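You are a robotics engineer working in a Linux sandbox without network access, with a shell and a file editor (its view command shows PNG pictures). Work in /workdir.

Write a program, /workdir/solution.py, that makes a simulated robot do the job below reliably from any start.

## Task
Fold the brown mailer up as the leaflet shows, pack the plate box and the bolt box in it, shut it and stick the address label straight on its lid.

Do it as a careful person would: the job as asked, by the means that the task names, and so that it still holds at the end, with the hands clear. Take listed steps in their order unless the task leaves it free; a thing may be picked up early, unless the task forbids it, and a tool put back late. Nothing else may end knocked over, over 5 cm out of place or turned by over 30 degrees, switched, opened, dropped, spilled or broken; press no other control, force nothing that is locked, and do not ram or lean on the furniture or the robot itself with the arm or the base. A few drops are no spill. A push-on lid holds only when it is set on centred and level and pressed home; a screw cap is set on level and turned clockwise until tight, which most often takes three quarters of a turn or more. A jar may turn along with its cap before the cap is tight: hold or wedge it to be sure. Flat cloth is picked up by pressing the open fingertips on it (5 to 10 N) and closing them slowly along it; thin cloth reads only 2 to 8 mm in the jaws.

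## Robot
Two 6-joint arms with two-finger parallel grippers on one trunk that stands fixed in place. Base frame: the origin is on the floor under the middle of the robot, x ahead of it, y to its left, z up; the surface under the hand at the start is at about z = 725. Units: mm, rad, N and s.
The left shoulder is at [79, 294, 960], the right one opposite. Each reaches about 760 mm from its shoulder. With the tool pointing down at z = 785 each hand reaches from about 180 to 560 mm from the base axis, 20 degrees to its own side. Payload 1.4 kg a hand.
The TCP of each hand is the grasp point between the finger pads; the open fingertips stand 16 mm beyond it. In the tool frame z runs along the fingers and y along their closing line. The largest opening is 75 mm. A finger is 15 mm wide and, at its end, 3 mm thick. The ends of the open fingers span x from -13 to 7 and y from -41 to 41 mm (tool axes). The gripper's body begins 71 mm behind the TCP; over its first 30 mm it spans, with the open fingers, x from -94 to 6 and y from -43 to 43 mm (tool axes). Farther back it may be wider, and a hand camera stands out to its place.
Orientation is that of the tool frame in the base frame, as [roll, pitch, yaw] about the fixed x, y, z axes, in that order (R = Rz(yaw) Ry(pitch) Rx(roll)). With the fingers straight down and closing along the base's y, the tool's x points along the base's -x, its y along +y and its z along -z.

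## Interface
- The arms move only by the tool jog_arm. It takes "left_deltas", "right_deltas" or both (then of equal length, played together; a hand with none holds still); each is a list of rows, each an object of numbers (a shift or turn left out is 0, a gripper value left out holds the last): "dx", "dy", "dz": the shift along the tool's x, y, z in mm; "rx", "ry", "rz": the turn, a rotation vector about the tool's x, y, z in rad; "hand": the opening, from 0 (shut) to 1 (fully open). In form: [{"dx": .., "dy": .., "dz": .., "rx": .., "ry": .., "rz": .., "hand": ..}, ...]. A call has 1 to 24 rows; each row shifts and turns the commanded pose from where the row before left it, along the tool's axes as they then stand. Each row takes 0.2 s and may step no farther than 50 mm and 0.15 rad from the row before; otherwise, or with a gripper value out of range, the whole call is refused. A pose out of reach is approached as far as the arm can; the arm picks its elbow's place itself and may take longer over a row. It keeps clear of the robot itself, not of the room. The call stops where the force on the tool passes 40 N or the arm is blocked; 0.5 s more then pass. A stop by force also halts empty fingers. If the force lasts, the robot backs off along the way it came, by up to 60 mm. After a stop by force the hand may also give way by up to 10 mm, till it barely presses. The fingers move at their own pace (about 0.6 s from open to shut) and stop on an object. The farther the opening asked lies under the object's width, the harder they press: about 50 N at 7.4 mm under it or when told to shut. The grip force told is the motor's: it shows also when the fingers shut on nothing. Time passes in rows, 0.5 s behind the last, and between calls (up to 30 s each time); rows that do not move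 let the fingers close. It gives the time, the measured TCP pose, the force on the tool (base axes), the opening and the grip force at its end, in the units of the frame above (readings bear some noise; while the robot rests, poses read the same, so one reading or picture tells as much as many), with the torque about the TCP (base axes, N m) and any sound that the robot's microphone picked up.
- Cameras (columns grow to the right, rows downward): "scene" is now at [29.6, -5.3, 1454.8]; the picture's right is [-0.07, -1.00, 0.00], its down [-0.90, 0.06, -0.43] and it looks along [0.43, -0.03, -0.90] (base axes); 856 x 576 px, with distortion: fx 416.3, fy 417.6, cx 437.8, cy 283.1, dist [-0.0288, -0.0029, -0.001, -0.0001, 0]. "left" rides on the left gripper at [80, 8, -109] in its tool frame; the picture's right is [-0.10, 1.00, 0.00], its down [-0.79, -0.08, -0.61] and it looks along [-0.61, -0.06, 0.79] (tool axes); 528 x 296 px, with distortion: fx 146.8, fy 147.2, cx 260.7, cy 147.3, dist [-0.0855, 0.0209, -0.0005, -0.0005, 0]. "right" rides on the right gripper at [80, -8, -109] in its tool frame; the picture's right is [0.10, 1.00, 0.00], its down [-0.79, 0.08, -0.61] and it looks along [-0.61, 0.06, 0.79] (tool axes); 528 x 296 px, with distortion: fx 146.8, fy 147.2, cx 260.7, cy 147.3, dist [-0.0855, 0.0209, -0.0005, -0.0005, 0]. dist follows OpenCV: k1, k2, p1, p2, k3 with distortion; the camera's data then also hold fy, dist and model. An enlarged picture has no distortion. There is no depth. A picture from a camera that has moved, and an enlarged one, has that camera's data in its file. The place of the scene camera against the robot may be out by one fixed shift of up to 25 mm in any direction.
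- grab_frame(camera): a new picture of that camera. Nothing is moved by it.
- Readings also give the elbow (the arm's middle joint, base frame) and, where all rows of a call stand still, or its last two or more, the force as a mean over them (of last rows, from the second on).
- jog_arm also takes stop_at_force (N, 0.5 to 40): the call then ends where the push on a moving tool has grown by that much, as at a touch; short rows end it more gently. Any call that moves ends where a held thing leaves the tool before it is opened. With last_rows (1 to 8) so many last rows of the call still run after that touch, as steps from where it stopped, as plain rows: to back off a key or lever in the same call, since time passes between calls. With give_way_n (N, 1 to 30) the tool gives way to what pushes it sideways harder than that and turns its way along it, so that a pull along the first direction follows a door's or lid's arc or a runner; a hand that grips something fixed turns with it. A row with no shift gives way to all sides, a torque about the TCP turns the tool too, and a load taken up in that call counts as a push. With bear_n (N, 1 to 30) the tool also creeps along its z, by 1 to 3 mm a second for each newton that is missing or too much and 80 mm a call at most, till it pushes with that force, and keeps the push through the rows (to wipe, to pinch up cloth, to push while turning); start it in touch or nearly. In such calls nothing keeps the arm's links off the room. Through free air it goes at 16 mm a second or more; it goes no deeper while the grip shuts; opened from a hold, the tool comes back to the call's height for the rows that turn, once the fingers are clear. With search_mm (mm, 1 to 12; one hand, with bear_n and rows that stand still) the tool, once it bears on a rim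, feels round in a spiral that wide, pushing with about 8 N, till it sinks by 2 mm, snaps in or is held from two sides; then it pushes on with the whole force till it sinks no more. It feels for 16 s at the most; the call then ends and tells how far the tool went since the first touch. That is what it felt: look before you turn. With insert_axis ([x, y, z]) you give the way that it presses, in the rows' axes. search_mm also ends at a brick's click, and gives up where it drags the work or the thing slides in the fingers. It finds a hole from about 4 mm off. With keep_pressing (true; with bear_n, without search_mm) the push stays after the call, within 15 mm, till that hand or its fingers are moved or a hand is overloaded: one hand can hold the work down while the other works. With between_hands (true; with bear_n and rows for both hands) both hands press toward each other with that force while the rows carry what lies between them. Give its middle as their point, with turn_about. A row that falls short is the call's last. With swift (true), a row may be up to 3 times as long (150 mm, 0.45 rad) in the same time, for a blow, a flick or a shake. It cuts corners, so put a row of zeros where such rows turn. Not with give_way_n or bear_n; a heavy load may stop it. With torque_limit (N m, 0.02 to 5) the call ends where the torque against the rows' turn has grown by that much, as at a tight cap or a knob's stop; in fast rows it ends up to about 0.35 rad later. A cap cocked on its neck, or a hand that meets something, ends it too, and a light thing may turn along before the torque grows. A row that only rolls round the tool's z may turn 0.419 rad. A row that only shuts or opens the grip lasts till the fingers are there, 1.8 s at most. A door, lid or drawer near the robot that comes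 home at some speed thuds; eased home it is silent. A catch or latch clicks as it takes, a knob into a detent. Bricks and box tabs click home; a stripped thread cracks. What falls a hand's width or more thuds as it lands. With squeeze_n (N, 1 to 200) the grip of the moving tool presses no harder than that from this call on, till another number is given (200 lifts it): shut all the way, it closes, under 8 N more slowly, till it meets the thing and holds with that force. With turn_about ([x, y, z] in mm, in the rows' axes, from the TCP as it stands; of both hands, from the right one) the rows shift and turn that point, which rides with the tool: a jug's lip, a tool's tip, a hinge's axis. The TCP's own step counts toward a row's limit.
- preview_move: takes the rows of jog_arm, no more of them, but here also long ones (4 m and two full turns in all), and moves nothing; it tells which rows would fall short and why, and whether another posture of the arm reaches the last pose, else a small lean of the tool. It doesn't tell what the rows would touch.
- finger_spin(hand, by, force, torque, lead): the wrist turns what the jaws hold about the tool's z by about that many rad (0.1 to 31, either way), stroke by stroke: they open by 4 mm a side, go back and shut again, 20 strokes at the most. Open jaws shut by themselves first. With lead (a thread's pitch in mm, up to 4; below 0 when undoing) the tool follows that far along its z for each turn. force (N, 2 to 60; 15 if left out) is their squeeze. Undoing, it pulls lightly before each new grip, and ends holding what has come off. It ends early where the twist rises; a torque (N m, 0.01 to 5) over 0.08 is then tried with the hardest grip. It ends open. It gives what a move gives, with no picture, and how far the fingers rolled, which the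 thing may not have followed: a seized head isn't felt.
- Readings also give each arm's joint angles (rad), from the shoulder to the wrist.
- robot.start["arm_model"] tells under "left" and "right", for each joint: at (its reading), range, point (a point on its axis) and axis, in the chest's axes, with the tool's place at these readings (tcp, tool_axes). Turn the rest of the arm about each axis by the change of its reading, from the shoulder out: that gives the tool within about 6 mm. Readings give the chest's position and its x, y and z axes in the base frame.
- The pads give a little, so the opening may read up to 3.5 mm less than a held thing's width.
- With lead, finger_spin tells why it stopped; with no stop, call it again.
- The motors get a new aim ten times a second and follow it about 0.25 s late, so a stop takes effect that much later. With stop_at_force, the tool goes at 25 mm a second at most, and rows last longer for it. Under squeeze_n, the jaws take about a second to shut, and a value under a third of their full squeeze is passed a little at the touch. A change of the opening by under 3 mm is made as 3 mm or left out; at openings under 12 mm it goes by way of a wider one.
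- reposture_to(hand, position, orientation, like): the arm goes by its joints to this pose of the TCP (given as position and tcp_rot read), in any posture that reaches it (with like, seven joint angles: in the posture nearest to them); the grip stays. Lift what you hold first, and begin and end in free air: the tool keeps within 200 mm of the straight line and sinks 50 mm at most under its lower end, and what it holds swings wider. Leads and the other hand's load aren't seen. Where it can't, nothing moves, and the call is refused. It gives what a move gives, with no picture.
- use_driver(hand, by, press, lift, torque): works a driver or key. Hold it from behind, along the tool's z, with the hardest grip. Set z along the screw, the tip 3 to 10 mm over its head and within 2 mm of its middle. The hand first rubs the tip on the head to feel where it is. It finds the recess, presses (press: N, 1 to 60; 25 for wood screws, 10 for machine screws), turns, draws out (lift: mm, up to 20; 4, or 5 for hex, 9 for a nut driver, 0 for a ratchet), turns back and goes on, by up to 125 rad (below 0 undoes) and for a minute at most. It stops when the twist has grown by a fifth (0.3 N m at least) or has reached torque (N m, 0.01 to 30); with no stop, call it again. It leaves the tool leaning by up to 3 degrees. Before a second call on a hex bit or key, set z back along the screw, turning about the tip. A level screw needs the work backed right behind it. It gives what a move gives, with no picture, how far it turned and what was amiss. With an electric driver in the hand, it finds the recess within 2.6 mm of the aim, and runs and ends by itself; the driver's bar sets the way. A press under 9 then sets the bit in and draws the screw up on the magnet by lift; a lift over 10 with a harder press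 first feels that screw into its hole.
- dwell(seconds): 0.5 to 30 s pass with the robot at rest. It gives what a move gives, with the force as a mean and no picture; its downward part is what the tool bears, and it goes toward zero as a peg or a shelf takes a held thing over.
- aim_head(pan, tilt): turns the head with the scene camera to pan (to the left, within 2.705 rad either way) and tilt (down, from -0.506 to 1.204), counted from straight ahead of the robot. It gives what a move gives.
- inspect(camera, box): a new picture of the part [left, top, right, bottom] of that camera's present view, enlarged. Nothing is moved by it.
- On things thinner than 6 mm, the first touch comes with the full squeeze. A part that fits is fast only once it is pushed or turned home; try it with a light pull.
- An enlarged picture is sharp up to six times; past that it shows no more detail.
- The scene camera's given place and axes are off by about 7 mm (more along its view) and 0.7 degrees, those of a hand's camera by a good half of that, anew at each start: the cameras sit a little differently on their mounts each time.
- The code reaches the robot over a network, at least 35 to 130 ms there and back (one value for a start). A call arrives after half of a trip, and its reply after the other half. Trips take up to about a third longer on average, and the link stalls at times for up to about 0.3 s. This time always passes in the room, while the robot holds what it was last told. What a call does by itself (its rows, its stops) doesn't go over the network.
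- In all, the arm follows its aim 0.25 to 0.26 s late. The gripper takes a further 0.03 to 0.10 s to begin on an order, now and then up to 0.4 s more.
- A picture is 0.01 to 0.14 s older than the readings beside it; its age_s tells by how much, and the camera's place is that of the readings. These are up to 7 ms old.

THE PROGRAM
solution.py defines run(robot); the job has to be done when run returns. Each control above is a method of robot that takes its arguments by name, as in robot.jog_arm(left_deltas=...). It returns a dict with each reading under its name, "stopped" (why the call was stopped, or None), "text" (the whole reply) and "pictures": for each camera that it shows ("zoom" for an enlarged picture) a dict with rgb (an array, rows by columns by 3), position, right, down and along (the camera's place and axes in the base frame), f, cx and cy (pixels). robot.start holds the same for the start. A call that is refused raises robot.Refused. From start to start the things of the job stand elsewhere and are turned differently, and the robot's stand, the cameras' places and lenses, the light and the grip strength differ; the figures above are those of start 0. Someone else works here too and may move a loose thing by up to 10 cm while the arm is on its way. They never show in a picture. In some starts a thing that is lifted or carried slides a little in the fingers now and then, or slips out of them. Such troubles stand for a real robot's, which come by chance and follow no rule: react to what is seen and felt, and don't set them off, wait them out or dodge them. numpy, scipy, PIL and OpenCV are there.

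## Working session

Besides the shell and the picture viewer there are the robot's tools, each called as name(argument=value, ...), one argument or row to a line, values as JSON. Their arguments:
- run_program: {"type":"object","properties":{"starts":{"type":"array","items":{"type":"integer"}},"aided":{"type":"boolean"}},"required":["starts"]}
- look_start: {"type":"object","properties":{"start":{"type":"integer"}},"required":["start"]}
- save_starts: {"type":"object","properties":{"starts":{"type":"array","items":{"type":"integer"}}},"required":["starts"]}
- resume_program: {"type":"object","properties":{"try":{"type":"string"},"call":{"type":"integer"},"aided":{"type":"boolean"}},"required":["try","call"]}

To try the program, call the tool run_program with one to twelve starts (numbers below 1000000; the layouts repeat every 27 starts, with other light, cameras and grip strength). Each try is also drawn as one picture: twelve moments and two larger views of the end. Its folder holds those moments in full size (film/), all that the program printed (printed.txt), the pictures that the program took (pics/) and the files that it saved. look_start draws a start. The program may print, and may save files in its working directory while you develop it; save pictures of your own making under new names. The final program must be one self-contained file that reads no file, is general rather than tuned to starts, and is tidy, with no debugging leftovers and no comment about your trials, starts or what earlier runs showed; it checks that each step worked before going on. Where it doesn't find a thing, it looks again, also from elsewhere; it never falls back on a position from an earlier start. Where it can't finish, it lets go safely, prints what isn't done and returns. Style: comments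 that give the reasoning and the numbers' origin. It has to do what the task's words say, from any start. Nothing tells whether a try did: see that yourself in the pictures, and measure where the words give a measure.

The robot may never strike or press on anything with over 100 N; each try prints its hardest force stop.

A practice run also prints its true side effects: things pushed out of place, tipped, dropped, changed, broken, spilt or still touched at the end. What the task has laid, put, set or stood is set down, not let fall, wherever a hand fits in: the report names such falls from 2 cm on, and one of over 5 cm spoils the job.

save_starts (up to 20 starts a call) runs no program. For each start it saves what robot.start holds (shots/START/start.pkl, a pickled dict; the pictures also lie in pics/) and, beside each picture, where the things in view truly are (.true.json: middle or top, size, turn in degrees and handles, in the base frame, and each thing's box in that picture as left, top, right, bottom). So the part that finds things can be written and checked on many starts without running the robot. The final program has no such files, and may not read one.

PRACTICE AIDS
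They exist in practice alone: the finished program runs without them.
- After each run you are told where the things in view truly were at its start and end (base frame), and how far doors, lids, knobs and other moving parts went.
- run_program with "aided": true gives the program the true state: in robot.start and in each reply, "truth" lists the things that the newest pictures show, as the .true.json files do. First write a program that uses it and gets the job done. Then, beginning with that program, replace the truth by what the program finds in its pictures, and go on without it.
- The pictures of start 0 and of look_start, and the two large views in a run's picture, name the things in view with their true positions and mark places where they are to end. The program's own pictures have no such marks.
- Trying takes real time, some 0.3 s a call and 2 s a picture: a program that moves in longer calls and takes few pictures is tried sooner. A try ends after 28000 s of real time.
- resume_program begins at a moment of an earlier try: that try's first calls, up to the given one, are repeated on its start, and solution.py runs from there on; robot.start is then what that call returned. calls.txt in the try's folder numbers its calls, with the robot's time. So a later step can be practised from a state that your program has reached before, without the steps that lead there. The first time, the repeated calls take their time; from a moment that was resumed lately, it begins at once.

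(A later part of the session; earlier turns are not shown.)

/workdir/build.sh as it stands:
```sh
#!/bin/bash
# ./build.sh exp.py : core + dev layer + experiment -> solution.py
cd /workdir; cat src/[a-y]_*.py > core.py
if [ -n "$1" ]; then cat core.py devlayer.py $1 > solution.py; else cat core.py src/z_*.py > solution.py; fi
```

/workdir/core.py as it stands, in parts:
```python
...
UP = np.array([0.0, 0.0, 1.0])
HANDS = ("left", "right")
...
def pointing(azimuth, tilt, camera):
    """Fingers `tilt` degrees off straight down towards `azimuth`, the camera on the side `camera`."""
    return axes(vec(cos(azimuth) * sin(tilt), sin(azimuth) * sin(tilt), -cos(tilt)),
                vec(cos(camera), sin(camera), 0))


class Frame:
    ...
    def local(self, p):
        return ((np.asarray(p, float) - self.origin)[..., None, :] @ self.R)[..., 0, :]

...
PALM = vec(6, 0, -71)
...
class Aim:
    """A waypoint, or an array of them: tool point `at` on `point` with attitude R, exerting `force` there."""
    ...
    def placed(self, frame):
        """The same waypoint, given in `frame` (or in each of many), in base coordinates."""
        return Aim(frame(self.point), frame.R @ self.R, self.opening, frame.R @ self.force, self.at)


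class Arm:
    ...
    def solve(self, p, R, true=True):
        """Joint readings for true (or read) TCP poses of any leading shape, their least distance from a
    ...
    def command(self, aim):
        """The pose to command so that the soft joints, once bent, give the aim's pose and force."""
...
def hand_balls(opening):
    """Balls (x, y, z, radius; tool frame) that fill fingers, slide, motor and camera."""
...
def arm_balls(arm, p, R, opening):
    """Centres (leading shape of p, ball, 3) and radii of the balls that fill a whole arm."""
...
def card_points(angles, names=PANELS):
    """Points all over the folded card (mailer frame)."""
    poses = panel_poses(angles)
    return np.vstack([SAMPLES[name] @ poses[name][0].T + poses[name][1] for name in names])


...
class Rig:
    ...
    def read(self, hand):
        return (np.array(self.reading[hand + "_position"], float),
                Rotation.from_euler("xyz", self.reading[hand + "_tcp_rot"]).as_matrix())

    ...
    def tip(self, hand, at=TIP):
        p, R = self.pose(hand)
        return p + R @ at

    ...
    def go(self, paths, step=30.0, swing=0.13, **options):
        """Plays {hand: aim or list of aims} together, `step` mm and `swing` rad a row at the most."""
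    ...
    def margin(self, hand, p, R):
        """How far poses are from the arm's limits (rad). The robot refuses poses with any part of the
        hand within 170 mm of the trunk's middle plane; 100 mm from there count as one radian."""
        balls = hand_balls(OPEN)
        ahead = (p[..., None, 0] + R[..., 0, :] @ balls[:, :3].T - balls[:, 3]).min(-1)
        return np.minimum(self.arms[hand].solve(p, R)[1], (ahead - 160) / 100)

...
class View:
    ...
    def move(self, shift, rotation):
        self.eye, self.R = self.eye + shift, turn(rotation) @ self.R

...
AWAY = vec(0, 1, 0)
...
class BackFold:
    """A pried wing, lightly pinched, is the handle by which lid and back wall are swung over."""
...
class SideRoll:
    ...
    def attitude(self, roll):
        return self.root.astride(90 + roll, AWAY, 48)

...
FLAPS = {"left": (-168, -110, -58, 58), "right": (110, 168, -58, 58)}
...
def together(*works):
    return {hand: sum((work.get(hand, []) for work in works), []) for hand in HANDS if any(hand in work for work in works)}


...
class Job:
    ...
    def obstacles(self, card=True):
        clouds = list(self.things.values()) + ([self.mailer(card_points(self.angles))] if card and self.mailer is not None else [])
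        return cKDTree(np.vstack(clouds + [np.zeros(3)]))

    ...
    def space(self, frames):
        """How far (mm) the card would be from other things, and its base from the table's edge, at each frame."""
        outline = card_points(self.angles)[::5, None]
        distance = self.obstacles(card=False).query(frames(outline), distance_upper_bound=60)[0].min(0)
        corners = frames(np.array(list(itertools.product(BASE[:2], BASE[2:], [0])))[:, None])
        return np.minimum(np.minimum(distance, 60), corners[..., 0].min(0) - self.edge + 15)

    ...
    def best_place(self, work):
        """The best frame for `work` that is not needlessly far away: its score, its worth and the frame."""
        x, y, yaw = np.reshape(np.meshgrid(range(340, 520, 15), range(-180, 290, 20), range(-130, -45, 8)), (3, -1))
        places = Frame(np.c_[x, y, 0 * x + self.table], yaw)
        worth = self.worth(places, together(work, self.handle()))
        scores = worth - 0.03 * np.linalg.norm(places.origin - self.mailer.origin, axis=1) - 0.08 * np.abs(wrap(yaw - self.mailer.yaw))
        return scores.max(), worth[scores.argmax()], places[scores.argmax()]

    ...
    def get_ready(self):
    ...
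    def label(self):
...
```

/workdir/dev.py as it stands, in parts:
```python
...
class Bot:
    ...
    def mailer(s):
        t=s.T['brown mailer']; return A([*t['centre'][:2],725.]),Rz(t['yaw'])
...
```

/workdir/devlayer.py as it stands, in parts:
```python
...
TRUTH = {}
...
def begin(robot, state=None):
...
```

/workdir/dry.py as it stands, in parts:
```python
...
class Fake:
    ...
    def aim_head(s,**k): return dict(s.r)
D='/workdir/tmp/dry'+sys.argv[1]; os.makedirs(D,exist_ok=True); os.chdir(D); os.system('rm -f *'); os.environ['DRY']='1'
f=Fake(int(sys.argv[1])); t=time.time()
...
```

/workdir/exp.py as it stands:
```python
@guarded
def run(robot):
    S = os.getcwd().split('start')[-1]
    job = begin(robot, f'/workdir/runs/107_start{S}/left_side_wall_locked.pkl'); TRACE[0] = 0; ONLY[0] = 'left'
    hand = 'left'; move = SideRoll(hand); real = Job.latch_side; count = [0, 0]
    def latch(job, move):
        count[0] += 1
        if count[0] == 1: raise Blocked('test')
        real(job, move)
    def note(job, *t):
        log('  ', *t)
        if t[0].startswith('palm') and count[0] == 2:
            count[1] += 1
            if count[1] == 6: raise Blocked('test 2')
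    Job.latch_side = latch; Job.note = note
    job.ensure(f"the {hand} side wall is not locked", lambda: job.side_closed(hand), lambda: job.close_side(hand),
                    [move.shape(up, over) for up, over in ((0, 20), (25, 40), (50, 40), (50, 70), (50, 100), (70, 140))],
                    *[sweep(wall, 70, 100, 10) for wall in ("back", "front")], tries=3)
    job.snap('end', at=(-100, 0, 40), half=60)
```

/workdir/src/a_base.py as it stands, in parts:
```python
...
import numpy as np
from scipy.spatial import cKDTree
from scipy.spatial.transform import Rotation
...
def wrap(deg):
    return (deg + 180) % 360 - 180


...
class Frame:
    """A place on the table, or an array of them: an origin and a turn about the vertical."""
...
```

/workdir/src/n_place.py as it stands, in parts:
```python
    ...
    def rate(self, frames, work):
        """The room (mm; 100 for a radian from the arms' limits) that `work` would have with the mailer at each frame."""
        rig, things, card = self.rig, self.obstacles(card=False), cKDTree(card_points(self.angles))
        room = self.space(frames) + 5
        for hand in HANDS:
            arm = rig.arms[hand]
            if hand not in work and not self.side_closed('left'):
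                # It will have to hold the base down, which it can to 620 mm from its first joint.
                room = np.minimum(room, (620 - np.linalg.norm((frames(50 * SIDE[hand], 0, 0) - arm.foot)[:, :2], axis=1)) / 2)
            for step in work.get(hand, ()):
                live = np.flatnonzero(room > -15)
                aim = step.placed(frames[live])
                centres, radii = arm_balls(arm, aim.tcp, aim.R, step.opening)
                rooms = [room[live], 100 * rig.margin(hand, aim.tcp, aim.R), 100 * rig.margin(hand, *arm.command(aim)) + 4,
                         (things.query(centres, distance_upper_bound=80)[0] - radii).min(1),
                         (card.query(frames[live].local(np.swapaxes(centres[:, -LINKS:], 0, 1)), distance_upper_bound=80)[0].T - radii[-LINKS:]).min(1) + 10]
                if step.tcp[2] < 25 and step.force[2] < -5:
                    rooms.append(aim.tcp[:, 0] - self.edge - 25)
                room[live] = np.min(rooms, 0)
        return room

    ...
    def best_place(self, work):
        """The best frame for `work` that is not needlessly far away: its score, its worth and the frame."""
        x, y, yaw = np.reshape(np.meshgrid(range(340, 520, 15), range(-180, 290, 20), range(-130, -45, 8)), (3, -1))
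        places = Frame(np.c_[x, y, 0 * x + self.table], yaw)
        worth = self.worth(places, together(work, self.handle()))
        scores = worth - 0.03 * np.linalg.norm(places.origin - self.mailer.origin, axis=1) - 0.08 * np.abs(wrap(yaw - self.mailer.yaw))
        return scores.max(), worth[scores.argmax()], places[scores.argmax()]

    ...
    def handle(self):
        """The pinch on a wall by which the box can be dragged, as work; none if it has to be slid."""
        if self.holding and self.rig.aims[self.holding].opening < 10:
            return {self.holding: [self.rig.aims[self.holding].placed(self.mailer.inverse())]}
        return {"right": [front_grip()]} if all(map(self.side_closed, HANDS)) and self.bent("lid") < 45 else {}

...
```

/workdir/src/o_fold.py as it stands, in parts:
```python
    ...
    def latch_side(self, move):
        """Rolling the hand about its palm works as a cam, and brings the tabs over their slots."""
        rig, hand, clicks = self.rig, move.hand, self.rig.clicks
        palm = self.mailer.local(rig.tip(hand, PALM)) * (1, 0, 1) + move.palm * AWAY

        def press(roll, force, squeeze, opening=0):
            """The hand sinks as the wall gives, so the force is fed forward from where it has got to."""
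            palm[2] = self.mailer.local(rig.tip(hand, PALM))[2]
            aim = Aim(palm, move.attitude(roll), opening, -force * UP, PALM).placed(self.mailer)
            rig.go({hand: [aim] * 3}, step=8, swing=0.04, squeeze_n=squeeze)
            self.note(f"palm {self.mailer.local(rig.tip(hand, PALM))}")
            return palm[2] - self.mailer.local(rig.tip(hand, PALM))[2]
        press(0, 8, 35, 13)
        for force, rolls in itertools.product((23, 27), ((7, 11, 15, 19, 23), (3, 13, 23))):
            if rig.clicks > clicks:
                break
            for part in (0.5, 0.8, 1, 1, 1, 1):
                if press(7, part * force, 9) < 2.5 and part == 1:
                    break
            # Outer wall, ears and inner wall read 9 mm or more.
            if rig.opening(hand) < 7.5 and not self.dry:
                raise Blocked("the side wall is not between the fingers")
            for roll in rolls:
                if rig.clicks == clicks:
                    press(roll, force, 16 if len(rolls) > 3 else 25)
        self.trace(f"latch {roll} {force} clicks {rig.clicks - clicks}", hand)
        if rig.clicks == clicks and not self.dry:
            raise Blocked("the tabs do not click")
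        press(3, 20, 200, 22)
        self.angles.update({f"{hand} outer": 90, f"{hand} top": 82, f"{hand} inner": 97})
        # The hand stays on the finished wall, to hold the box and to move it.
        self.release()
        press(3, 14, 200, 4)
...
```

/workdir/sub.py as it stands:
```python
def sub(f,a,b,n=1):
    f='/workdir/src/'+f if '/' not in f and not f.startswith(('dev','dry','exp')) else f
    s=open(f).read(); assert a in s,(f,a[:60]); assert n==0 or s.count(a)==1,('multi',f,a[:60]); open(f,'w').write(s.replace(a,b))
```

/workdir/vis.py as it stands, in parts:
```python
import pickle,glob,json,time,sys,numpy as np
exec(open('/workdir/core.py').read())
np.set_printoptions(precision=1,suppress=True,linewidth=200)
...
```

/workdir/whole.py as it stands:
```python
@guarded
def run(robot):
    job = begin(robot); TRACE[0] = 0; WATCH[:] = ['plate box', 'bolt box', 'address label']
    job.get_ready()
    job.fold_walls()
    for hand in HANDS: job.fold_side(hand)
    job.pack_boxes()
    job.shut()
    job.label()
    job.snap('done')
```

resume_program(
  try="107_start10",
  call=372,
  aided=true,
)

```text
start 10: the program ran to its end; ended at 992 s after 98 calls; force stops 0; side effects: kit box left side is still touched; kit box left inner is still touched; kit box left roll is still touched; picture: runs/113_start10/film.png
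truly, at the start (base frame, mm): brown mailer middle [394.0, 21.0, 726.0], turned -90.0 degrees; plate box middle [336.0, 366.0, 735.0], turned -179.0 degrees; brown mailer inside top [398.0, 21.0, 728.0], turned -90.0 degrees; bolt box middle [536.0, 351.0, 734.0], turned 176.0 degrees; address label middle [570.0, -256.0, 800.0], turned -124.0 degrees; brown mailer left inner wall middle [394.0, 230.0, 726.0], turned to 0.0 degrees (shut 90.0, open 0.0); brown mailer left wall top middle [394.0, 196.0, 726.0], turned to 0.0 degrees (shut 90.0, open 0.0); brown mailer left outer wall middle [394.0, 161.0, 726.0], turned to 0.0 degrees (shut 90.0, open 0.0); brown mailer right front ear middle [302.0, -111.0, 726.0], turned to -0.0 degrees (shut 90.0, open 0.0); brown mailer front wall middle [301.0, 21.0, 726.0], turned to 0.0 degrees (shut 90.0, open 0.0); brown mailer left front ear middle [302.0, 153.0, 726.0], turned to -0.0 degrees (shut 90.0, open 0.0); brown mailer left back ear middle [486.0, 153.0, 726.0], turned to 0.0 degrees (shut 90.0, open 0.0); brown mailer right outer wall middle [394.0, -119.0, 726.0], turned to 0.0 degrees (shut 90.0, open 0.0); brown mailer right wall top middle [393.0, -154.0, 726.0], turned to 0.0 degrees (shut 90.0, open 0.0); brown mailer right inner wall middle [393.0, -188.0, 726.0], turned to 0.0 degrees (shut 90.0, open 0.0); brown mailer right back ear middle [485.0, -112.0, 726.0], turned to 0.0 degrees (shut 90.0, open 0.0)
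truly, at the end (base frame, mm): brown mailer middle [451.0, 27.0, 726.0], turned -92.0 degrees; plate box middle [336.0, 366.0, 735.0], turned -179.0 degrees; brown mailer inside top [455.0, 26.0, 728.0], turned -92.0 degrees; bolt box middle [536.0, 351.0, 734.0], turned 176.0 degrees; address label middle [570.0, -256.0, 800.0], turned -124.0 degrees; brown mailer left outer wall middle [455.0, 135.0, 758.0], turned to 90.4 degrees (shut 90.0, open 0.0); brown mailer left inner wall middle [455.0, 128.0, 759.0], turned to 92.0 degrees (shut 90.0, open 0.0); brown mailer left back ear middle [491.0, 130.0, 758.0], turned to 90.0 degrees (shut 90.0, open 0.0); brown mailer left wall top middle [455.0, 131.0, 790.0], turned to 88.5 degrees (shut 90.0, open 0.0); brown mailer left front ear middle [420.0, 133.0, 758.0], turned to 90.0 degrees (shut 90.0, open 0.0); brown mailer left lid wing middle [520.0, 144.0, 851.0], turned to 11.9 degrees (shut 90.0, open 0.0); brown mailer back wall middle [514.0, 24.0, 758.0], turned to 87.3 degrees (shut 90.0, open 0.0); brown mailer front wall middle [388.0, 29.0, 758.0], turned to 87.5 degrees (shut 90.0, open 0.0); brown mailer lid middle [520.0, 24.0, 849.0], turned to -1.4 degrees (shut 90.0, open 0.0); brown mailer tuck flap middle [526.0, 24.0, 937.0], turned to 0.0 degrees (shut 90.0, open 0.0); brown mailer right back ear middle [510.0, -108.0, 757.0], turned to -1.3 degrees (shut 90.0, open 0.0)
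truly, parts that move: brown mailer left inner wall turns from 90 (shut) to 0 (open) degrees: 0 at the start, 0 to 125.1 on the way, 92 at the end; brown mailer left wall top turns from 90 (shut) to 0 (open) degrees: 0 at the start, 0 to 88.5 on the way, 88.5 at the end; brown mailer left outer wall turns from 90 (shut) to 0 (open) degrees: 0 at the start, 0 to 91.3 on the way, 90.4 at the end; brown mailer right front ear turns from 90 (shut) to 0 (open) degrees: -0 at the start, -0.8 to -0 on the way, -0.8 at the end; brown mailer front wall turns from 90 (shut) to 0 (open) degrees: 0 at the start, 0 to 87.5 on the way, 87.5 at the end; brown mailer left front ear turns from 90 (shut) to 0 (open) degrees: -0 at the start, -0 to 95.4 on the way, 90 at the end; brown mailer left back ear turns from 90 (shut) to 0 (open) degrees: 0 at the start, 0 to 112.7 on the way, 90 at the end; brown mailer right outer wall turns from 90 (shut) to 0 (open) degrees: 0 at the start, 0 to 0 on the way, -0 at the end
```

```bash
cd /workdir && cat > V <<'EOF'
#!/bin/bash
# ./V run 'start regex' lines : compact verbose log from a match on
cd /workdir; d=$(ls -d runs/$1* | head -1)
grep -v travel $d/verbose.txt | sed -E 's/ r e\[[^]]*\] F(\[[^]]*\]) w62[^ ]*/ r\1/; s/ l e\[[^]]*\] F(\[[^]]*\]) w62[^ ]*/ l\1/; s/^([0-9]+)s ([a-z_]+):[0-9]+/\1 \2/; s/\(the readings are from after the stop\); the commanded pose is now the measured one//' | awk -v p="$2" '$0~p{f=1} f' | grep -vE "${X:-^\$}" | cut -c1-${W:-150} | head -${3:-40}
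EOF
chmod +x V; X='^ (palm|holder|approach)|hold ' ./V 113 RETRY 62
```

```text
== 858s left side wall locked RETRY
 look share 0.89 moved [0 0] 0.0
 true/seen | err [-5 7] 0.8
877 close_side l e[0 -4 0] F[-1 0 1] w75/0 r[-1 0 21] 
879 track l e[0 -6 -4] F[-1 -0 1] w74/0 r[1 0 21] | Linner=74 Louter=60
880 track l e[-2 -5 -4] F[-0 0 2] w75/0 r[2 -0 21] | Louter=69
882 track l e[-4 -7 -8] F[-1 -1 1] w75/0 r[-0 1 22] | Linner=83 Louter=76 Ltop=13
883 close_side l e[-6 -12 -13] F[1 1 1] w56/0 r[0 1 21] | Lbe=101 Linner=94 Louter=79 Ltop=15
884 close_side l e[-11 -14 -18] F[-0 1 0] w56/0 r[1 0 22] 
885 close_side l e[-14 -16 -19] F[-0 1 0] w56/1 r[-1 0 21] 
886 close_side l e[-14 -16 -14] F[-2 -1 3] w53/2 r[-1 1 21] | back=81 Lbe=113 Louter=86
888 close_side l e[-11 -16 -14] F[-2 -1 2] w48/0 r[-0 0 21] | back=79 Lbe=94 Lfe=90 Linner=100 Louter=90
889 close_side l e[-10 -16 -14] F[-1 0 -0] w48/1 r[-1 0 21] 
889 close_side l e[-8 -16 -14] F[-2 -0 -0] w48/0 r[-0 0 21] 
891 close_side l e[-7 -17 -12] F[-1 0 2] w43/0 r[-1 1 21] | Linner=106 Ltop=18
892 close_side l e[-6 -15 -10] F[0 -2 1] w38/1 r[0 1 21] | Lbe=90 Linner=113
894 close_side l e[-3 -8 6] F[-4 -5 8] w21/31 r[-0 -1 21] | Linner=124 Ltop=33 M[445 31 726]-91
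896 latch_side l e[-2 -8 -2] F[-3 -5 10] w15/29 r[0 0 21] | back=81 Ltop=42
898 latch_side l e[-0 -8 -2] F[-1 -3 10] w15/10 r[0 0 21] | front=81 Ltop=50
900 latch_side l e[-1 -8 -11] F[1 1 10] w14/6 r[-0 -0 22] | Linner=121 Ltop=56
902 latch_side l e[-1 -11 -10] F[-0 0 18] w14/5 r[1 0 21] | Ltop=58
904 latch_side l e[-2 -11 -2] F[0 -5 27] w13/6 r[0 1 21] | back=82 Linner=119 Ltop=60
905 latch_side l e[-2 -12 -2] F[-2 -5 29] w13/15 r[-1 1 21] 
 BLOCKED the left side wall is not locked: test 2
909 recover l e[-1 -5 -5] F[-0 -0 -1] w27/0 r[-0 1 20] | back=79 front=79 Lbe=88 Lfe=88 Linner=74 Louter=77 Ltop=37
913 recover r e[1 -2 -5] F[-2 2 -0] w75/0 | Lbe=86
 look share 0.87 moved [1 1] -0.7
 true/seen Lbe=85/90 Linner=72/76 Ltop=35/27 | err [-5 7] 1.0
== 920s left side wall locked RETRY
 look share 0.89 moved [0 0] 0.1
 true/seen | err [-5 7] 1.1
940 close_side l e[1 -9 -2] F[-2 -3 1] w74/0 r[-1 0 22] | Lbe=91 Linner=78 Louter=54
942 track l e[14 4 9] F[-1 -0 -2] w74/0 r[1 1 21] | Linner=72 Louter=85
943 track l e[12 1 6] F[-1 -0 -2] w74/1 r[4 -1 20] | Louter=88
946 close_side l e[ 1 -10 -5] F[0 -2 2] w49/0 r[1 0 21] | Lbe=102 Lfe=90 Linner=83 Ltop=30
947 close_side l e[ 2 -10 -4] F[0 -1 4] w43/5 r[0 -1 21] | Lfe=95 Linner=100 Louter=91 Ltop=17
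948 close_side l e[2 -9 -5] F[-2 -2 5] w43/3 r[1 0 21] | Lbe=100 Lfe=92 Ltop=19
949s stopped in row 1 (left hand): the held thing left the tool; the commanded pose is now the measured one
952 close_side l e[-2 -8 -7] F[2 1 0] w38/1 r[0 0 23] | Lbe=89 Lfe=89 Linner=98 Louter=88 Ltop=36
952 close_side l e[-3 -8 -8] F[-1 -1 1] w38/0 r[0 0 22] 
953 close_side l e[-5 -8 -9] F[0 0 0] w38/1 r[-0 -0 22] 
955 close_side l e[-2 -6 5] F[-2 -6 8] w20/29 r[-0 -1 23] | Linner=114 Louter=90 Ltop=44
957 latch_side l e[-2 -5 -1] F[-1 -6 11] w16/27 r[0 0 22] | back=81 Linner=118 Ltop=48
959 latch_side l e[0 -6 -2] F[-1 -2 10] w14/6 r[0 -0 24] | front=82 Linner=122 Ltop=53
962 latch_side l e[-2 -9 -16] F[1 1 9] w12/8 r[-0 -0 21] | Ltop=59
964 latch_side l e[-1 -10 -5] F[-0 -4 24] w12/10 r[1 -2 20] | back=82 Linner=119 Ltop=61
965 latch_side l e[-1 -10 -2] F[0 -6 26] w12/10 r[0 -1 22] 
966 latch_side l e[-1 -10 -1] F[-2 -7 27] w12/16 r[1 -2 22] 
968 latch_side l e[ 0 -11 -2] F[-3 -9 30] w14/19 r[0 -1 21] | Linner=115 Ltop=65
970 latch_side l e[ 2 -10 -1] F[-1 -8 30] w17/19 r[-0 -2 22] | Linner=111 Ltop=69
971 latch_side l e[ 4 -10 -1] F[-1 -13 28] w20/17 r[0 0 21] | front=83 Linner=107 Ltop=73
973 latch_side l e[ 6 -10 -2] F[-2 -10 29] w24/20 r[-0 -1 23] | Linner=103 Ltop=78
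975s heard: click, click
975 latch_side l e[1 -6 7] F[ 1 -12 24] w14/9 r[-0 -0 24] | back=84 front=87 Linner=100 Ltop=80
977 latch_side l e[1 -7 -1] F[1 -8 22] w14/8 r[0 -1 22] 
979 latch_side l e[1 -8 -1] F[1 -6 27] w14/6 r[1 -1 23] 
980 latch_side l e[2 -7 1] F[4 -6 25] w22/0 r[1 -2 22] | Linner=98
983 let_go r[0 -1 0] | back=87 Ltop=82 lid=-2
989 latch_side l e[-1 -3 2] F[-3 -6 18] w9/29 | Linner=92 Ltop=88 M[448 29 726]-92
990 latch_side l e[3 -1 0] F[-3 -4 16] w10/31 | M[451 27 726]-92
 look share 0.88 moved [3 7] -1.7
 true/seen back=87/87 front=88/88 Lbe=90/90 Linner=92/97 Louter=90/90 Ltop=88/82 | err [-4 7] 0.3
```

```bash
cd /workdir
python3 - <<'EOF'
from sub import sub
sub('o_fold.py','''        palm = self.mailer.local(rig.tip(hand, PALM)) * (1, 0, 1) + move.palm * AWAY

        def press(roll, force, squeeze, opening=0):
            """The hand sinks as the wall gives, so the force is fed forward from where it has got to."""
            palm[2] = self.mailer.local(rig.tip(hand, PALM))[2]
            aim = Aim(palm, move.attitude(roll), opening, -force * UP, PALM).placed(self.mailer)
            rig.go({hand: [aim] * 3}, step=8, swing=0.04, squeeze_n=squeeze)
            self.note(f"palm {self.mailer.local(rig.tip(hand, PALM))}")
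            return palm[2] - self.mailer.local(rig.tip(hand, PALM))[2]
        press(0, 8, 35, 13)
        for force, rolls in itertools.product((23, 27), ((7, 11, 15, 19, 23), (3, 13, 23))):
            if rig.clicks > clicks:
                break
            for part in (0.5, 0.8, 1, 1, 1, 1):
                if press(7, part * force, 9) < 2.5 and part == 1:
                    break
''','''        x, y = self.mailer.local(rig.tip(hand, PALM))[0], move.palm[1]

        def press(roll, force, squeeze, opening=0):
            """The hand sinks as the wall gives, so the force is fed forward from where it has got to."""
            palm = np.clip(self.mailer.local(rig.tip(hand, PALM)), (x, y - 9, 0), (x, y + 5, np.inf))
            aim = Aim(palm, move.attitude(roll), opening, -force * UP, PALM).placed(self.mailer)
            if rig.margin(hand, *rig.arms[hand].command(aim)) > 0.02 or roll < 10:
                rig.go({hand: [aim] * 3}, step=8, swing=0.04, squeeze_n=squeeze)
            return palm[2] - self.mailer.local(rig.tip(hand, PALM))[2]
        press(0, 8, 35, 13)
        for force, rolls in itertools.product((23, 26), ((7, 11, 15, 19, 22, 25, 28), (3, 13, 23, 28))):
            for part in (0.5, 0.8, 1, 1, 1, 1):
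                if rig.clicks > clicks or press(7, part * force, 9) < 2.5 and part == 1:
                    break
''')
sub('o_fold.py','''16 if len(rolls) > 3 else 25)''','''16 if len(rolls) > 4 else 25)''')
EOF
cat t19.py t20.py dryall.sh drysum.py; cat runs/107_start14/log.txt | sed 's/\. / /g; s/  */ /g' | grep -v travel | awk '/lid come off/{f=1} f' | cut -c1-150 | head -30
```

```text
import sys,pickle,time,os
exec(open('core.py').read())
class R: start=pickle.load(open('shots/0/start.pkl','rb'))
job=Job(R); job.things={'x':np.zeros((1,3))}; job.edge=float(os.environ.get('EDGE',240)); job.mailer=Frame(vec(400,0,725),-90)
xs=np.arange(340,540,20); ys=np.arange(-120,221,40); yaws=(-114,-102,-90,-78,-66,-54)
def show(tag,*works):
    print('##',tag,'  y',ys[0],'..',ys[-1]); rows=[[] for x in xs]
    for yaw in yaws:
        x,y=np.reshape(np.meshgrid(xs,ys,indexing='ij'),(2,-1)); f=Frame(np.c_[x,y,0*x+725],0*x+yaw)
        r=np.max([job.rate(f,w) for w in works],0).reshape(len(xs),-1)
        for i,row in enumerate(r): rows[i].append(''.join('.' if v<5 else '-' if v<13 else '+' if v<20 else '#' for v in row))
    print('    ',*[f'{y:<9}' for y in yaws])
    for x,row in zip(xs,rows):
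        if set(''.join(row))!={'.'}: print(x,'',*row)
def stand(x,y,az,tilt,cam,f=26): return Aim((x,y,CARD),pointing(az,tilt,cam),62,-f*UP)
if __name__=='__main__':
    h='left'
    show('pry now',Pry(h,crease('left inner',{}),61,AWAY,22).work)
    show('pry alts',*[Pry(h,crease('left inner',{}),61,s*AWAY,l).work for s in (1,-1) for l in (0,22,40)])
    show('front',FrontFold(h).work)
    show('front+hold',together(FrontFold(h).work,{'right':[stand(61,50,0,0,-90)]}))
    show('wing pry',BackFold(h).pry.work)
    show('back',BackFold(h).work)
    show('back+hold',together(BackFold(h).work,{'right':[stand(0,-25,90,12,-90),stand(148,-19,180,24,180)]}))
    job.angles.update(front=92,back=80)
    show('roll',SideRoll(h).work)
    ear=[Aim(outside({**job.angles,'left back ear':a},'left back ear',-149,86)[0],pointing(az,52,cam),0) for a,az,cam in ((0,0,-84),(158,49,-35))]
    show('roll+ear+hold',together(SideRoll(h).work,{'left':ear,'right':[stand(59,-25,90,12,-90,22)]}))
from t19 import *
def why(work,x,y,yaw):
    f=Frame(vec(x,y,725),yaw); print('--',x,y,yaw)
    for h,aims in work.items():
        arm=job.rig.arms[h]; out=[]
        for a in aims:
            a=a.placed(f); best=(1e9,)
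            for tag,(p,R) in (('',(a.tcp,a.R)),('c',arm.command(a))):
                q,m,_=arm.solve(p,R); mm=job.rig.margin(h,p,R); lim=np.minimum(q-arm.range[:,0],arm.range[:,1]-q)
                k='body' if mm<m-1e-6 else 'far' if m<lim.min()-1e-6 else f'j{lim.argmin()+1}'
                best=min(best,(100*mm+4*(tag=='c'),k+tag))
            out.append(f'{best[0]:.0f}{best[1]}' if best[0]<20 else '.')
        print(h,*out)
if __name__=='__main__':
    w=together(FrontFold('left').work,{'right':[stand(61,50,0,0,-90),stand(61,50,150,20,-90),stand(61,50,120,20,-60)]})
    for p in ((400,0,-90),(420,0,-90),(420,0,-78),(440,0,-78),(440,60,-78),(460,60,-78),(460,0,-66),(400,0,-102)): why(w,*p)
#!/bin/bash
cd /workdir; cp solution.py tmp/sol_dry.py; mkdir -p tmp/dryout; rm -f tmp/dryout/*
export SOL=/workdir/tmp/sol_dry.py OMP_NUM_THREADS=1 OPENBLAS_NUM_THREADS=1
seq 0 26 | xargs -P ${P:-2} -I{} sh -c "nice python3 dry.py {} '==|WARN|arrange|slide|route|grip|pusher cost|attempt [0-9]{3}|NEAR.*(box|feeder|leaflet)|holder' > tmp/dryout/{}.txt 2>&1"
echo done > tmp/dryout/done
import re,sys,collections
for n in (map(int,sys.argv[1:]) if sys.argv[1:] else range(27)):
    L=open(f'tmp/dryout/{n}.txt').read().split('\n'); out=[]; step=''; ns=0; seen=set()
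    def add(t):
        if (step,t[:4]) not in seen: seen.add((step,t[:4])); out.append(f'{step}:{t}')
    for l in L:
        if l.startswith('=='): step=''.join(w[0] for w in l.split()[2:5])
        if 'Error' in l or 'GiveUp(' in l and 'raise' not in l: out.append(l[:80])
        m=re.search(r'arranged .* worth \[(.*)\]',l)
        if m:
            w=max(map(float,m[1].split()))
            if w<13: add(f'worth{w:.0f}')
        if re.match(r' +slide',l): ns+=1
        m=re.search(r'route cost \d+ space (-?\d+)',l)
        if m and int(m[1])<12: add(f'route{m[1]}')
        m=re.search(r'pusher cost (\w+)',l)
        if m and float(m[1])>400: add(f'push{m[1]}')
        m=re.search(r'holder \w+ free (-?\d+) apart (-?\d+)',l)
        if m and (int(m[1])<-2 or int(m[2])<9): add(f'hold{m[1]}/{m[2]}')
        m=re.search(r'grip \w+ box .*\[(.*)\]',l)
        if m and min(map(float,m[1].split()))<3: add('grip'+','.join(m[1].replace('.','').split()))
        m=re.match(r'WARN (\w+):\d+ \w+ margin (\S+) cmd (\S+) gap (\S+)',l)
        if m and (min(float(m[2]),float(m[3]))<0.02 or int(m[4])<10): add(f'W{m[1]}')
        m=re.match(r'NEAR (\w+) \w+ (.*) (-?\d+) \d+',l)
        if m and m[1]!='pick' and int(m[3])<5 and 'label' not in m[2]: out.append(f'N:{m[1]}/{m[2][:5]}{m[3]}')
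    print(n,f'sl{ns}',*out)
== 366s lid come off the table
 arranged [419 160.] -86 worth [26.]
 holder right free 16 apart 12 at [ 74 -12 3.] z [ -0 -0 -10.] x [-9 -5 0.]
 approach 0.88
 look share 0.91 moved [ 0 -0.] 0.1
 true/seen Lwing=20/17 | err [0 2.] 0.2
== 431s back wall stand
 arrange from [418 160.] -86 worth [-78.] to [370 -40.] -106 worth -1
 route cost 168 space 1
 slide 11 of 11 worth 45 20 [-75 147.] [ 5 0 -9.] 10 [149 -41.] [ 0 3 -10.]
 approach 0.87
 slid miss [ 25 -55 0.] bias [ 25 -25 0.] miss [ 1 -3 0.] bias [ 2 -10 0.]
 look share 0.22 moved [ 4 -24.] 4.9
 true/seen Rinner=13/18 | err [-12 -66.] 0.9
 search 0.71 [355 33 725.] -101
 look share 0.74 moved [2 3.] 0.2
 true/seen | err [-0 1.] 0.8
 arrange from [358 30.] -101 worth [-45.] to [370 -40.] -106 worth -1
 route cost 188 space 2
 slide 5 of 5 worth 48 20 [-75 147.] [ 5 0 -9.] 13 [149 -41.] [ 0 3 -10.]
 approach 0.82
 slid miss [ 9 -51 0.] bias [ 17 -25 0.] miss [-1 -4 0.] bias [-1 -9 0.]
 look share 0.10 moved [ 4 -22.] 4.0
 true/seen | err [-10 -67.] 0.0
 search 0.85 [359 30 725.] -101
 look share 0.85 moved [-0 -0.] 0.0
 true/seen | err [1 1.] 0.7
 arrange from [359 30.] -101 worth [-45.] to [370 -40.] -106 worth -1
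 route cost 188 space 1
 slide 5 of 5 worth 48 20 [-75 147.] [ 5 0 -9.] 13 [149 -41.] [ 0 3 -10.]
```

```bash
cd /workdir && cat > lay.py <<'EOF'
# offline jobs for each layout: from lay import *; job = layout(n)
import os, sys, pickle, glob, json
os.environ['DRY'] = '1'; sys.path.insert(0, '/workdir')
exec(open('/workdir/core.py').read() + open('/workdir/devlayer.py').read())
src = open('/workdir/dry.py').read()
import dev as _d
_ns = {}; exec(src[:src.index("D='/workdir/tmp/dry'")], _ns); Fake = _ns['Fake']
os.makedirs('/workdir/tmp/lay', exist_ok=True); os.chdir('/workdir/tmp/lay')
def layout(n, **angles):
    TRUTH.clear(); job = begin(Fake(n)); job.get_ready(); job.angles.update({k.replace('_', ' '): v for k, v in angles.items()}); return job
def limits(job, f, work):
    out = [f'space {job.space(f[None])[0] + 5:.0f}']
    for h, aims in work.items():
        arm = job.rig.arms[h]; o = []
        for a in aims:
            a0 = a; a = a.placed(f); best = (1e9,)
            for tag, (p, R) in (('', (a.tcp, a.R)), ('c', arm.command(a))):
                q, m, _ = arm.solve(p, R); mm = job.rig.margin(h, p, R); lim = np.minimum(q - arm.range[:, 0], arm.range[:, 1] - q)
                k = 'body' if mm < m - 1e-6 else 'far' if m < lim.min() - 1e-6 else f'j{lim.argmin() + 1}'
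                best = min(best, (100 * mm + 4 * (tag == 'c'), k + tag))
            c, r = arm_balls(arm, a.tcp, a.R, a.opening)
            for n, cloud in job.things.items(): best = min(best, ((cKDTree(cloud).query(c)[0] - r).min(), n[:4]))
            o.append(f'{best[0]:.0f}{best[1]}' if best[0] < 16 else '.')
        out.append(h[0] + ': ' + ' '.join(o))
    return ' | '.join(out)
EOF
./build.sh exp.py; cat > t22.py <<'EOF'
from lay import *
for n in (14, 2, 4, 13, 15, 26):
    job = layout(n, front=80, left_inner=18, right_inner=18)
    print('==', n, 'edge', round(job.edge), 'feeder y', job.things['feeder'][:, 1].max().round(), 'x', job.things['feeder'][:, 0].min().round(), job.things['feeder'][:, 0].max().round())
    for hand in HANDS:
        m = BackFold(hand)
        for tag, w in (('all', m.work), ('own', {hand: m.work[hand]})):
            s, worth, f = job.best_place(w)
            print(hand, tag, f'worth {worth:.0f} at', f.origin[:2], f.yaw, limits(job, f, w))
EOF
time python3 t22.py
```

```text
== 14 edge 201 feeder y -137.0 x 371.0 514.0
left all worth -0 at [370. -40.] -106.0 space 7 | l: . . . . . . . . . . . . | r: . 8labe
left own worth 12 at [460. 140.] -82.0 space 12 | l: . . . . . . . . . . . .
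right all worth 2 at [370. 160.] -90.0 space 38 | r: . 13feed . 10feed . . . . . . . . | l: . 7plat
right own worth 16 at [370. 180.] -90.0 space 18 | r: . . . . . . . . . . . .
== 2 edge 243 feeder y -169.0 x 287.0 447.0
left all worth 9 at [445.  40.] -66.0 space 10 | l: . . . . . . . 14j3 . . . . | r: . .
left own worth 15 at [475.  40.] -50.0 space 20 | l: . 15plat . . . . . . . . . .
right all worth 7 at [355.  80.] -74.0 space 14 | r: 9leaf 10leaf . . . . . . . . . . | l: . 10bodyc
right own worth 19 at [340.  80.] -74.0 space 19 | r: . . . . . . . . . . . .
== 4 edge 231 feeder y -76.0 x 319.0 480.0
left all worth 7 at [460.  80.] -66.0 space 9 | l: . . . . . . . 10j3 . . . . | r: . .
left own worth 17 at [460. 160.] -74.0 space 20 | l: . . . . . . . . . . . .
right all worth 9 at [370. 200.] -82.0 space 10 | r: 12leaf 12leaf . . . . . . . . . . | l: . 16plat
right own worth 10 at [505. 260.] -122.0 space 12 | r: . 10feed . 12feed . . . . . . . .
== 13 edge 210 feeder y -76.0 x 377.0 543.0
left all worth 1 at [355.   0.] -98.0 space 7 | l: . . . . . . . 12j3 . . . . | r: 13bodyc 8labe
left own worth 16 at [460. 160.] -74.0 space 16 | l: . . . . . . . . . . . .
right all worth 18 at [400. 280.] -98.0 space 45 | r: . . . . . . . . . . . . | l: . .
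right own worth 18 at [370. 260.] -90.0 space 43 | r: . . . . . . . . . . . .
== 15 edge 204 feeder y -95.0 x 460.0 622.0
left all worth 8 at [385.  80.] -90.0 space 10 | l: . . . . . . . 10j3 . . . . | r: . 9j6
left own worth 17 at [460. 160.] -74.0 space 21 | l: . . . . . . . . . . . .
right all worth 1 at [475. -60.] -114.0 space 7 | r: . . 14labe . . . . . . . . . | l: 10feed 11far
right own worth 16 at [445. 280.] -114.0 space 18 | r: 16feed . . . . . . . . . . .
== 26 edge 204 feeder y -137.0 x 443.0 565.0
left all worth 4 at [385.  80.] -90.0 space 8 | l: . . . . . . . 10j3 . . . . | r: . 8labe
left own worth 12 at [475.  80.] -50.0 space 12 | l: . 13bolt 15bolt . . . . . . . . .
right all worth 15 at [370. 220.] -90.0 space 29 | r: . 15feed . . . . . . . . . . | l: . .
right own worth 15 at [340. 200.] -82.0 space 19 | r: 15leaf 15leaf . . . . . . . . . .
real	0m37.145s
user	0m36.349s
sys	0m0.713s
```

```bash
cd /workdir && cat > t23.py <<'EOF'
from lay import *
job = layout(14, front=80, left_inner=18, right_inner=18)
# holder = left hand on left flap (mailer frame), right hand works
def free(aim, shapes):
    cards = np.vstack([card_points({**job.angles, **s}) for s in shapes]); tree = cKDTree(cards[cards[:, 2] > 10])
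    b = hand_balls(62); c = aim.tcp + b[:, :3] @ aim.R.T
    return (tree.query([c, c + 25 * UP])[0] - b[:, 3]).min() - 5, c, b[:, 3]
shapes = [{'back': a} for a in (44, 90, 110, 125, 142)]
res = []
for tilt, az in itertools.product((0, 12, 24, 36), range(0, 360, 30)):
    for cam in (az, az + 180) if tilt else (az,):
        R = pointing(az, tilt, cam); dx, dy = np.abs(R[:2, 1]) * 31 + 8; x0, x1, y0, y1 = FLAPS['left']
        if not (x1 - x0 > 2 * dx and y1 - y0 > 2 * dy): continue
        best = (-99,)
        for x in np.arange(x0 + dx, x1 - dx, 15):
            for y in np.linspace(y0 + dy, y1 - dy, 5):
                f, c, r = free(Aim((x, y, 3), R, 62), shapes)
                low = c[:, 2] - r < 80; lower = c[:, 2] - r < 30
                if f > best[0]: best = (f, x, y, (c[low, 0] - r[low]).min(), (c[lower, 0] - r[lower]).min())
        if best[0] > -2: print(az, tilt, cam % 360, np.array(best))
EOF
python3 t23.py
```

```text
0 24 0 [   1. -160.  -19. -292. -282.]
```

```bash
cd /workdir && python3 - <<'EOF'
from sub import sub
sub('n_place.py','''        x, y, yaw = np.reshape(np.meshgrid(range(340, 520, 15), range(-180, 290, 20), range(-130, -45, 8)), (3, -1))
        places = Frame(np.c_[x, y, 0 * x + self.table], yaw)
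        worth = self.worth(places, together(work, self.handle()))
        scores = worth - 0.03 * np.linalg.norm(places.origin - self.mailer.origin, axis=1) - 0.08 * np.abs(wrap(yaw - self.mailer.yaw))
''','''        grid = np.meshgrid(range(340, 520, 15), range(-180, 290, 20), range(-130, -45, 8))
        x, y, yaw = np.reshape(grid, (3, -1))
        places = Frame(np.c_[x, y, 0 * x + self.table], yaw)
        worth, free = self.worth(places, together(work, self.handle())), self.space(places) > 6
        way = 0.03 * np.linalg.norm(places.origin - self.mailer.origin, axis=1) + 0.08 * np.abs(wrap(yaw - self.mailer.yaw))
        # Places that are cut off by other things are a last resort.
        regions = ndimage.label(free.reshape(grid[0].shape), np.ones((3, 3, 3)))[0].ravel()
        scores = worth - way - 25 * (regions != regions[np.where(free, way, np.inf).argmin()])
''')
sub('a_base.py','''from scipy.spatial import cKDTree''','''from scipy import ndimage
from scipy.spatial import cKDTree''')
sub('n_place.py','''        rig, things, card = self.rig, self.obstacles(card=False), cKDTree(card_points(self.angles))
        room = self.space(frames) + 5
''','''        rig, card, room = self.rig, cKDTree(card_points(self.angles)), self.space(frames) + 5
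        # To brush a box that is yet to be packed does no harm, so the boxes count as 6 mm lower.
        things = cKDTree(np.vstack([cloud - 6 * UP * ("box" in name) for name, cloud in self.things.items()]))
''')
EOF
./build.sh whole.py; ./dryall.sh; python3 drysum.py
```

```text
Still running in the background as job /tmp/bash_jobs.1000/b9c1ea46695f (pid 18042).
```

```bash
cd /workdir; cat /tmp/bash_jobs.1000/b9c1ea46695f/stdout | tail -50; ls /tmp/bash_jobs.1000/b9c1ea46695f/; ls tmp/dryout | head -50; wc -l src/*.py
```

```text
0 sl4
1 sl5 fws:route10 lco:route10 bws:route9 bbp:grip-34,16,51 N:draw/bolt 2
2 sl7 lsc:route9 lsc:Wpry rsc:route9 fws:worth-3 lco:hold26/5 bws:route9 bws:worth7 bws:hold-6/225 rsw:Wlatch_side
3 sl6 bws:route10 bws:worth11 bbp:grip-3,27,45 N:draw/bolt 1
4 sl6 :Wtravel lsc:route7 bws:route4 bws:worth7 lfe:Wlet_go lfe:Wtravel lsw:route1 lsw:Wdrag lsw:worth-12 pbp:route1 rwf:route8 rwf:worth-6 N:hold_front/feede-1
5 sl3
6 sl5 lsc:route7 lsc:Wpry
7 sl2
8 sl5 :Wtravel
9 sl8 lsc:route11 lsc:Wdraw lco:hold26/5 lco:Wpry bws:route7 bws:worth12
10 sl2
11 sl4 bws:worth-2 bws:hold-11/196 bbp:grip-61,16,28 N:fold_back/bolt -1 N:draw/bolt 2
12 sl4 lsc:route2 rsc:Wtravel
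13 sl5 bws:route2 bws:worth1 bws:hold-7/230 lsw:route11 lsw:worth-35
14 sl3 bws:worth-14 bws:hold-9/199 bws:Wtrack lfe:Wlet_go lfe:Wtravel N:fold_back/bolt -8 N:track/bolt 0
15 sl4 bws:worth-14 bws:hold-9/199 bws:Wtrack
16 sl4 bws:worth8 N:hold/bolt 4 N:let_go/bolt 4
17 sl4 :Wtravel
18 sl6 bbp:grip2,12,44 N:draw/bolt 1
19 sl3 pbp:grip-74,17,39 N:draw/plate0
20 sl6 bws:route10 bbp:grip-7,20,52 N:draw/bolt 1
21 sl2
22 sl4 lsc:route8
23 sl3
24 sl1 :Wtravel bws:worth11 bws:hold-9/199
25 sl5 fwc:route9
26 sl5 :Wtravel bws:worth-14 bws:hold-9/199 bws:Wtrack N:fold_back/bolt -1
pid
rc
stderr
stdout
waiter
0.txt
1.txt
10.txt
11.txt
12.txt
13.txt
14.txt
15.txt
16.txt
17.txt
18.txt
19.txt
2.txt
20.txt
21.txt
22.txt
23.txt
24.txt
25.txt
26.txt
3.txt
4.txt
5.txt
6.txt
7.txt
8.txt
9.txt
done
   279 src/a_base.py
   102 src/b_mailer.py
   150 src/c_rig.py
   317 src/d_see.py
   133 src/e_things.py
    52 src/f_label.py
   221 src/g_moves.py
   220 src/m_job.py
   250 src/n_place.py
   234 src/o_fold.py
   193 src/p_pack.py
    66 src/q_shut.py
    95 src/r_label.py
   143 src/s_steps.py
  2455 total
```

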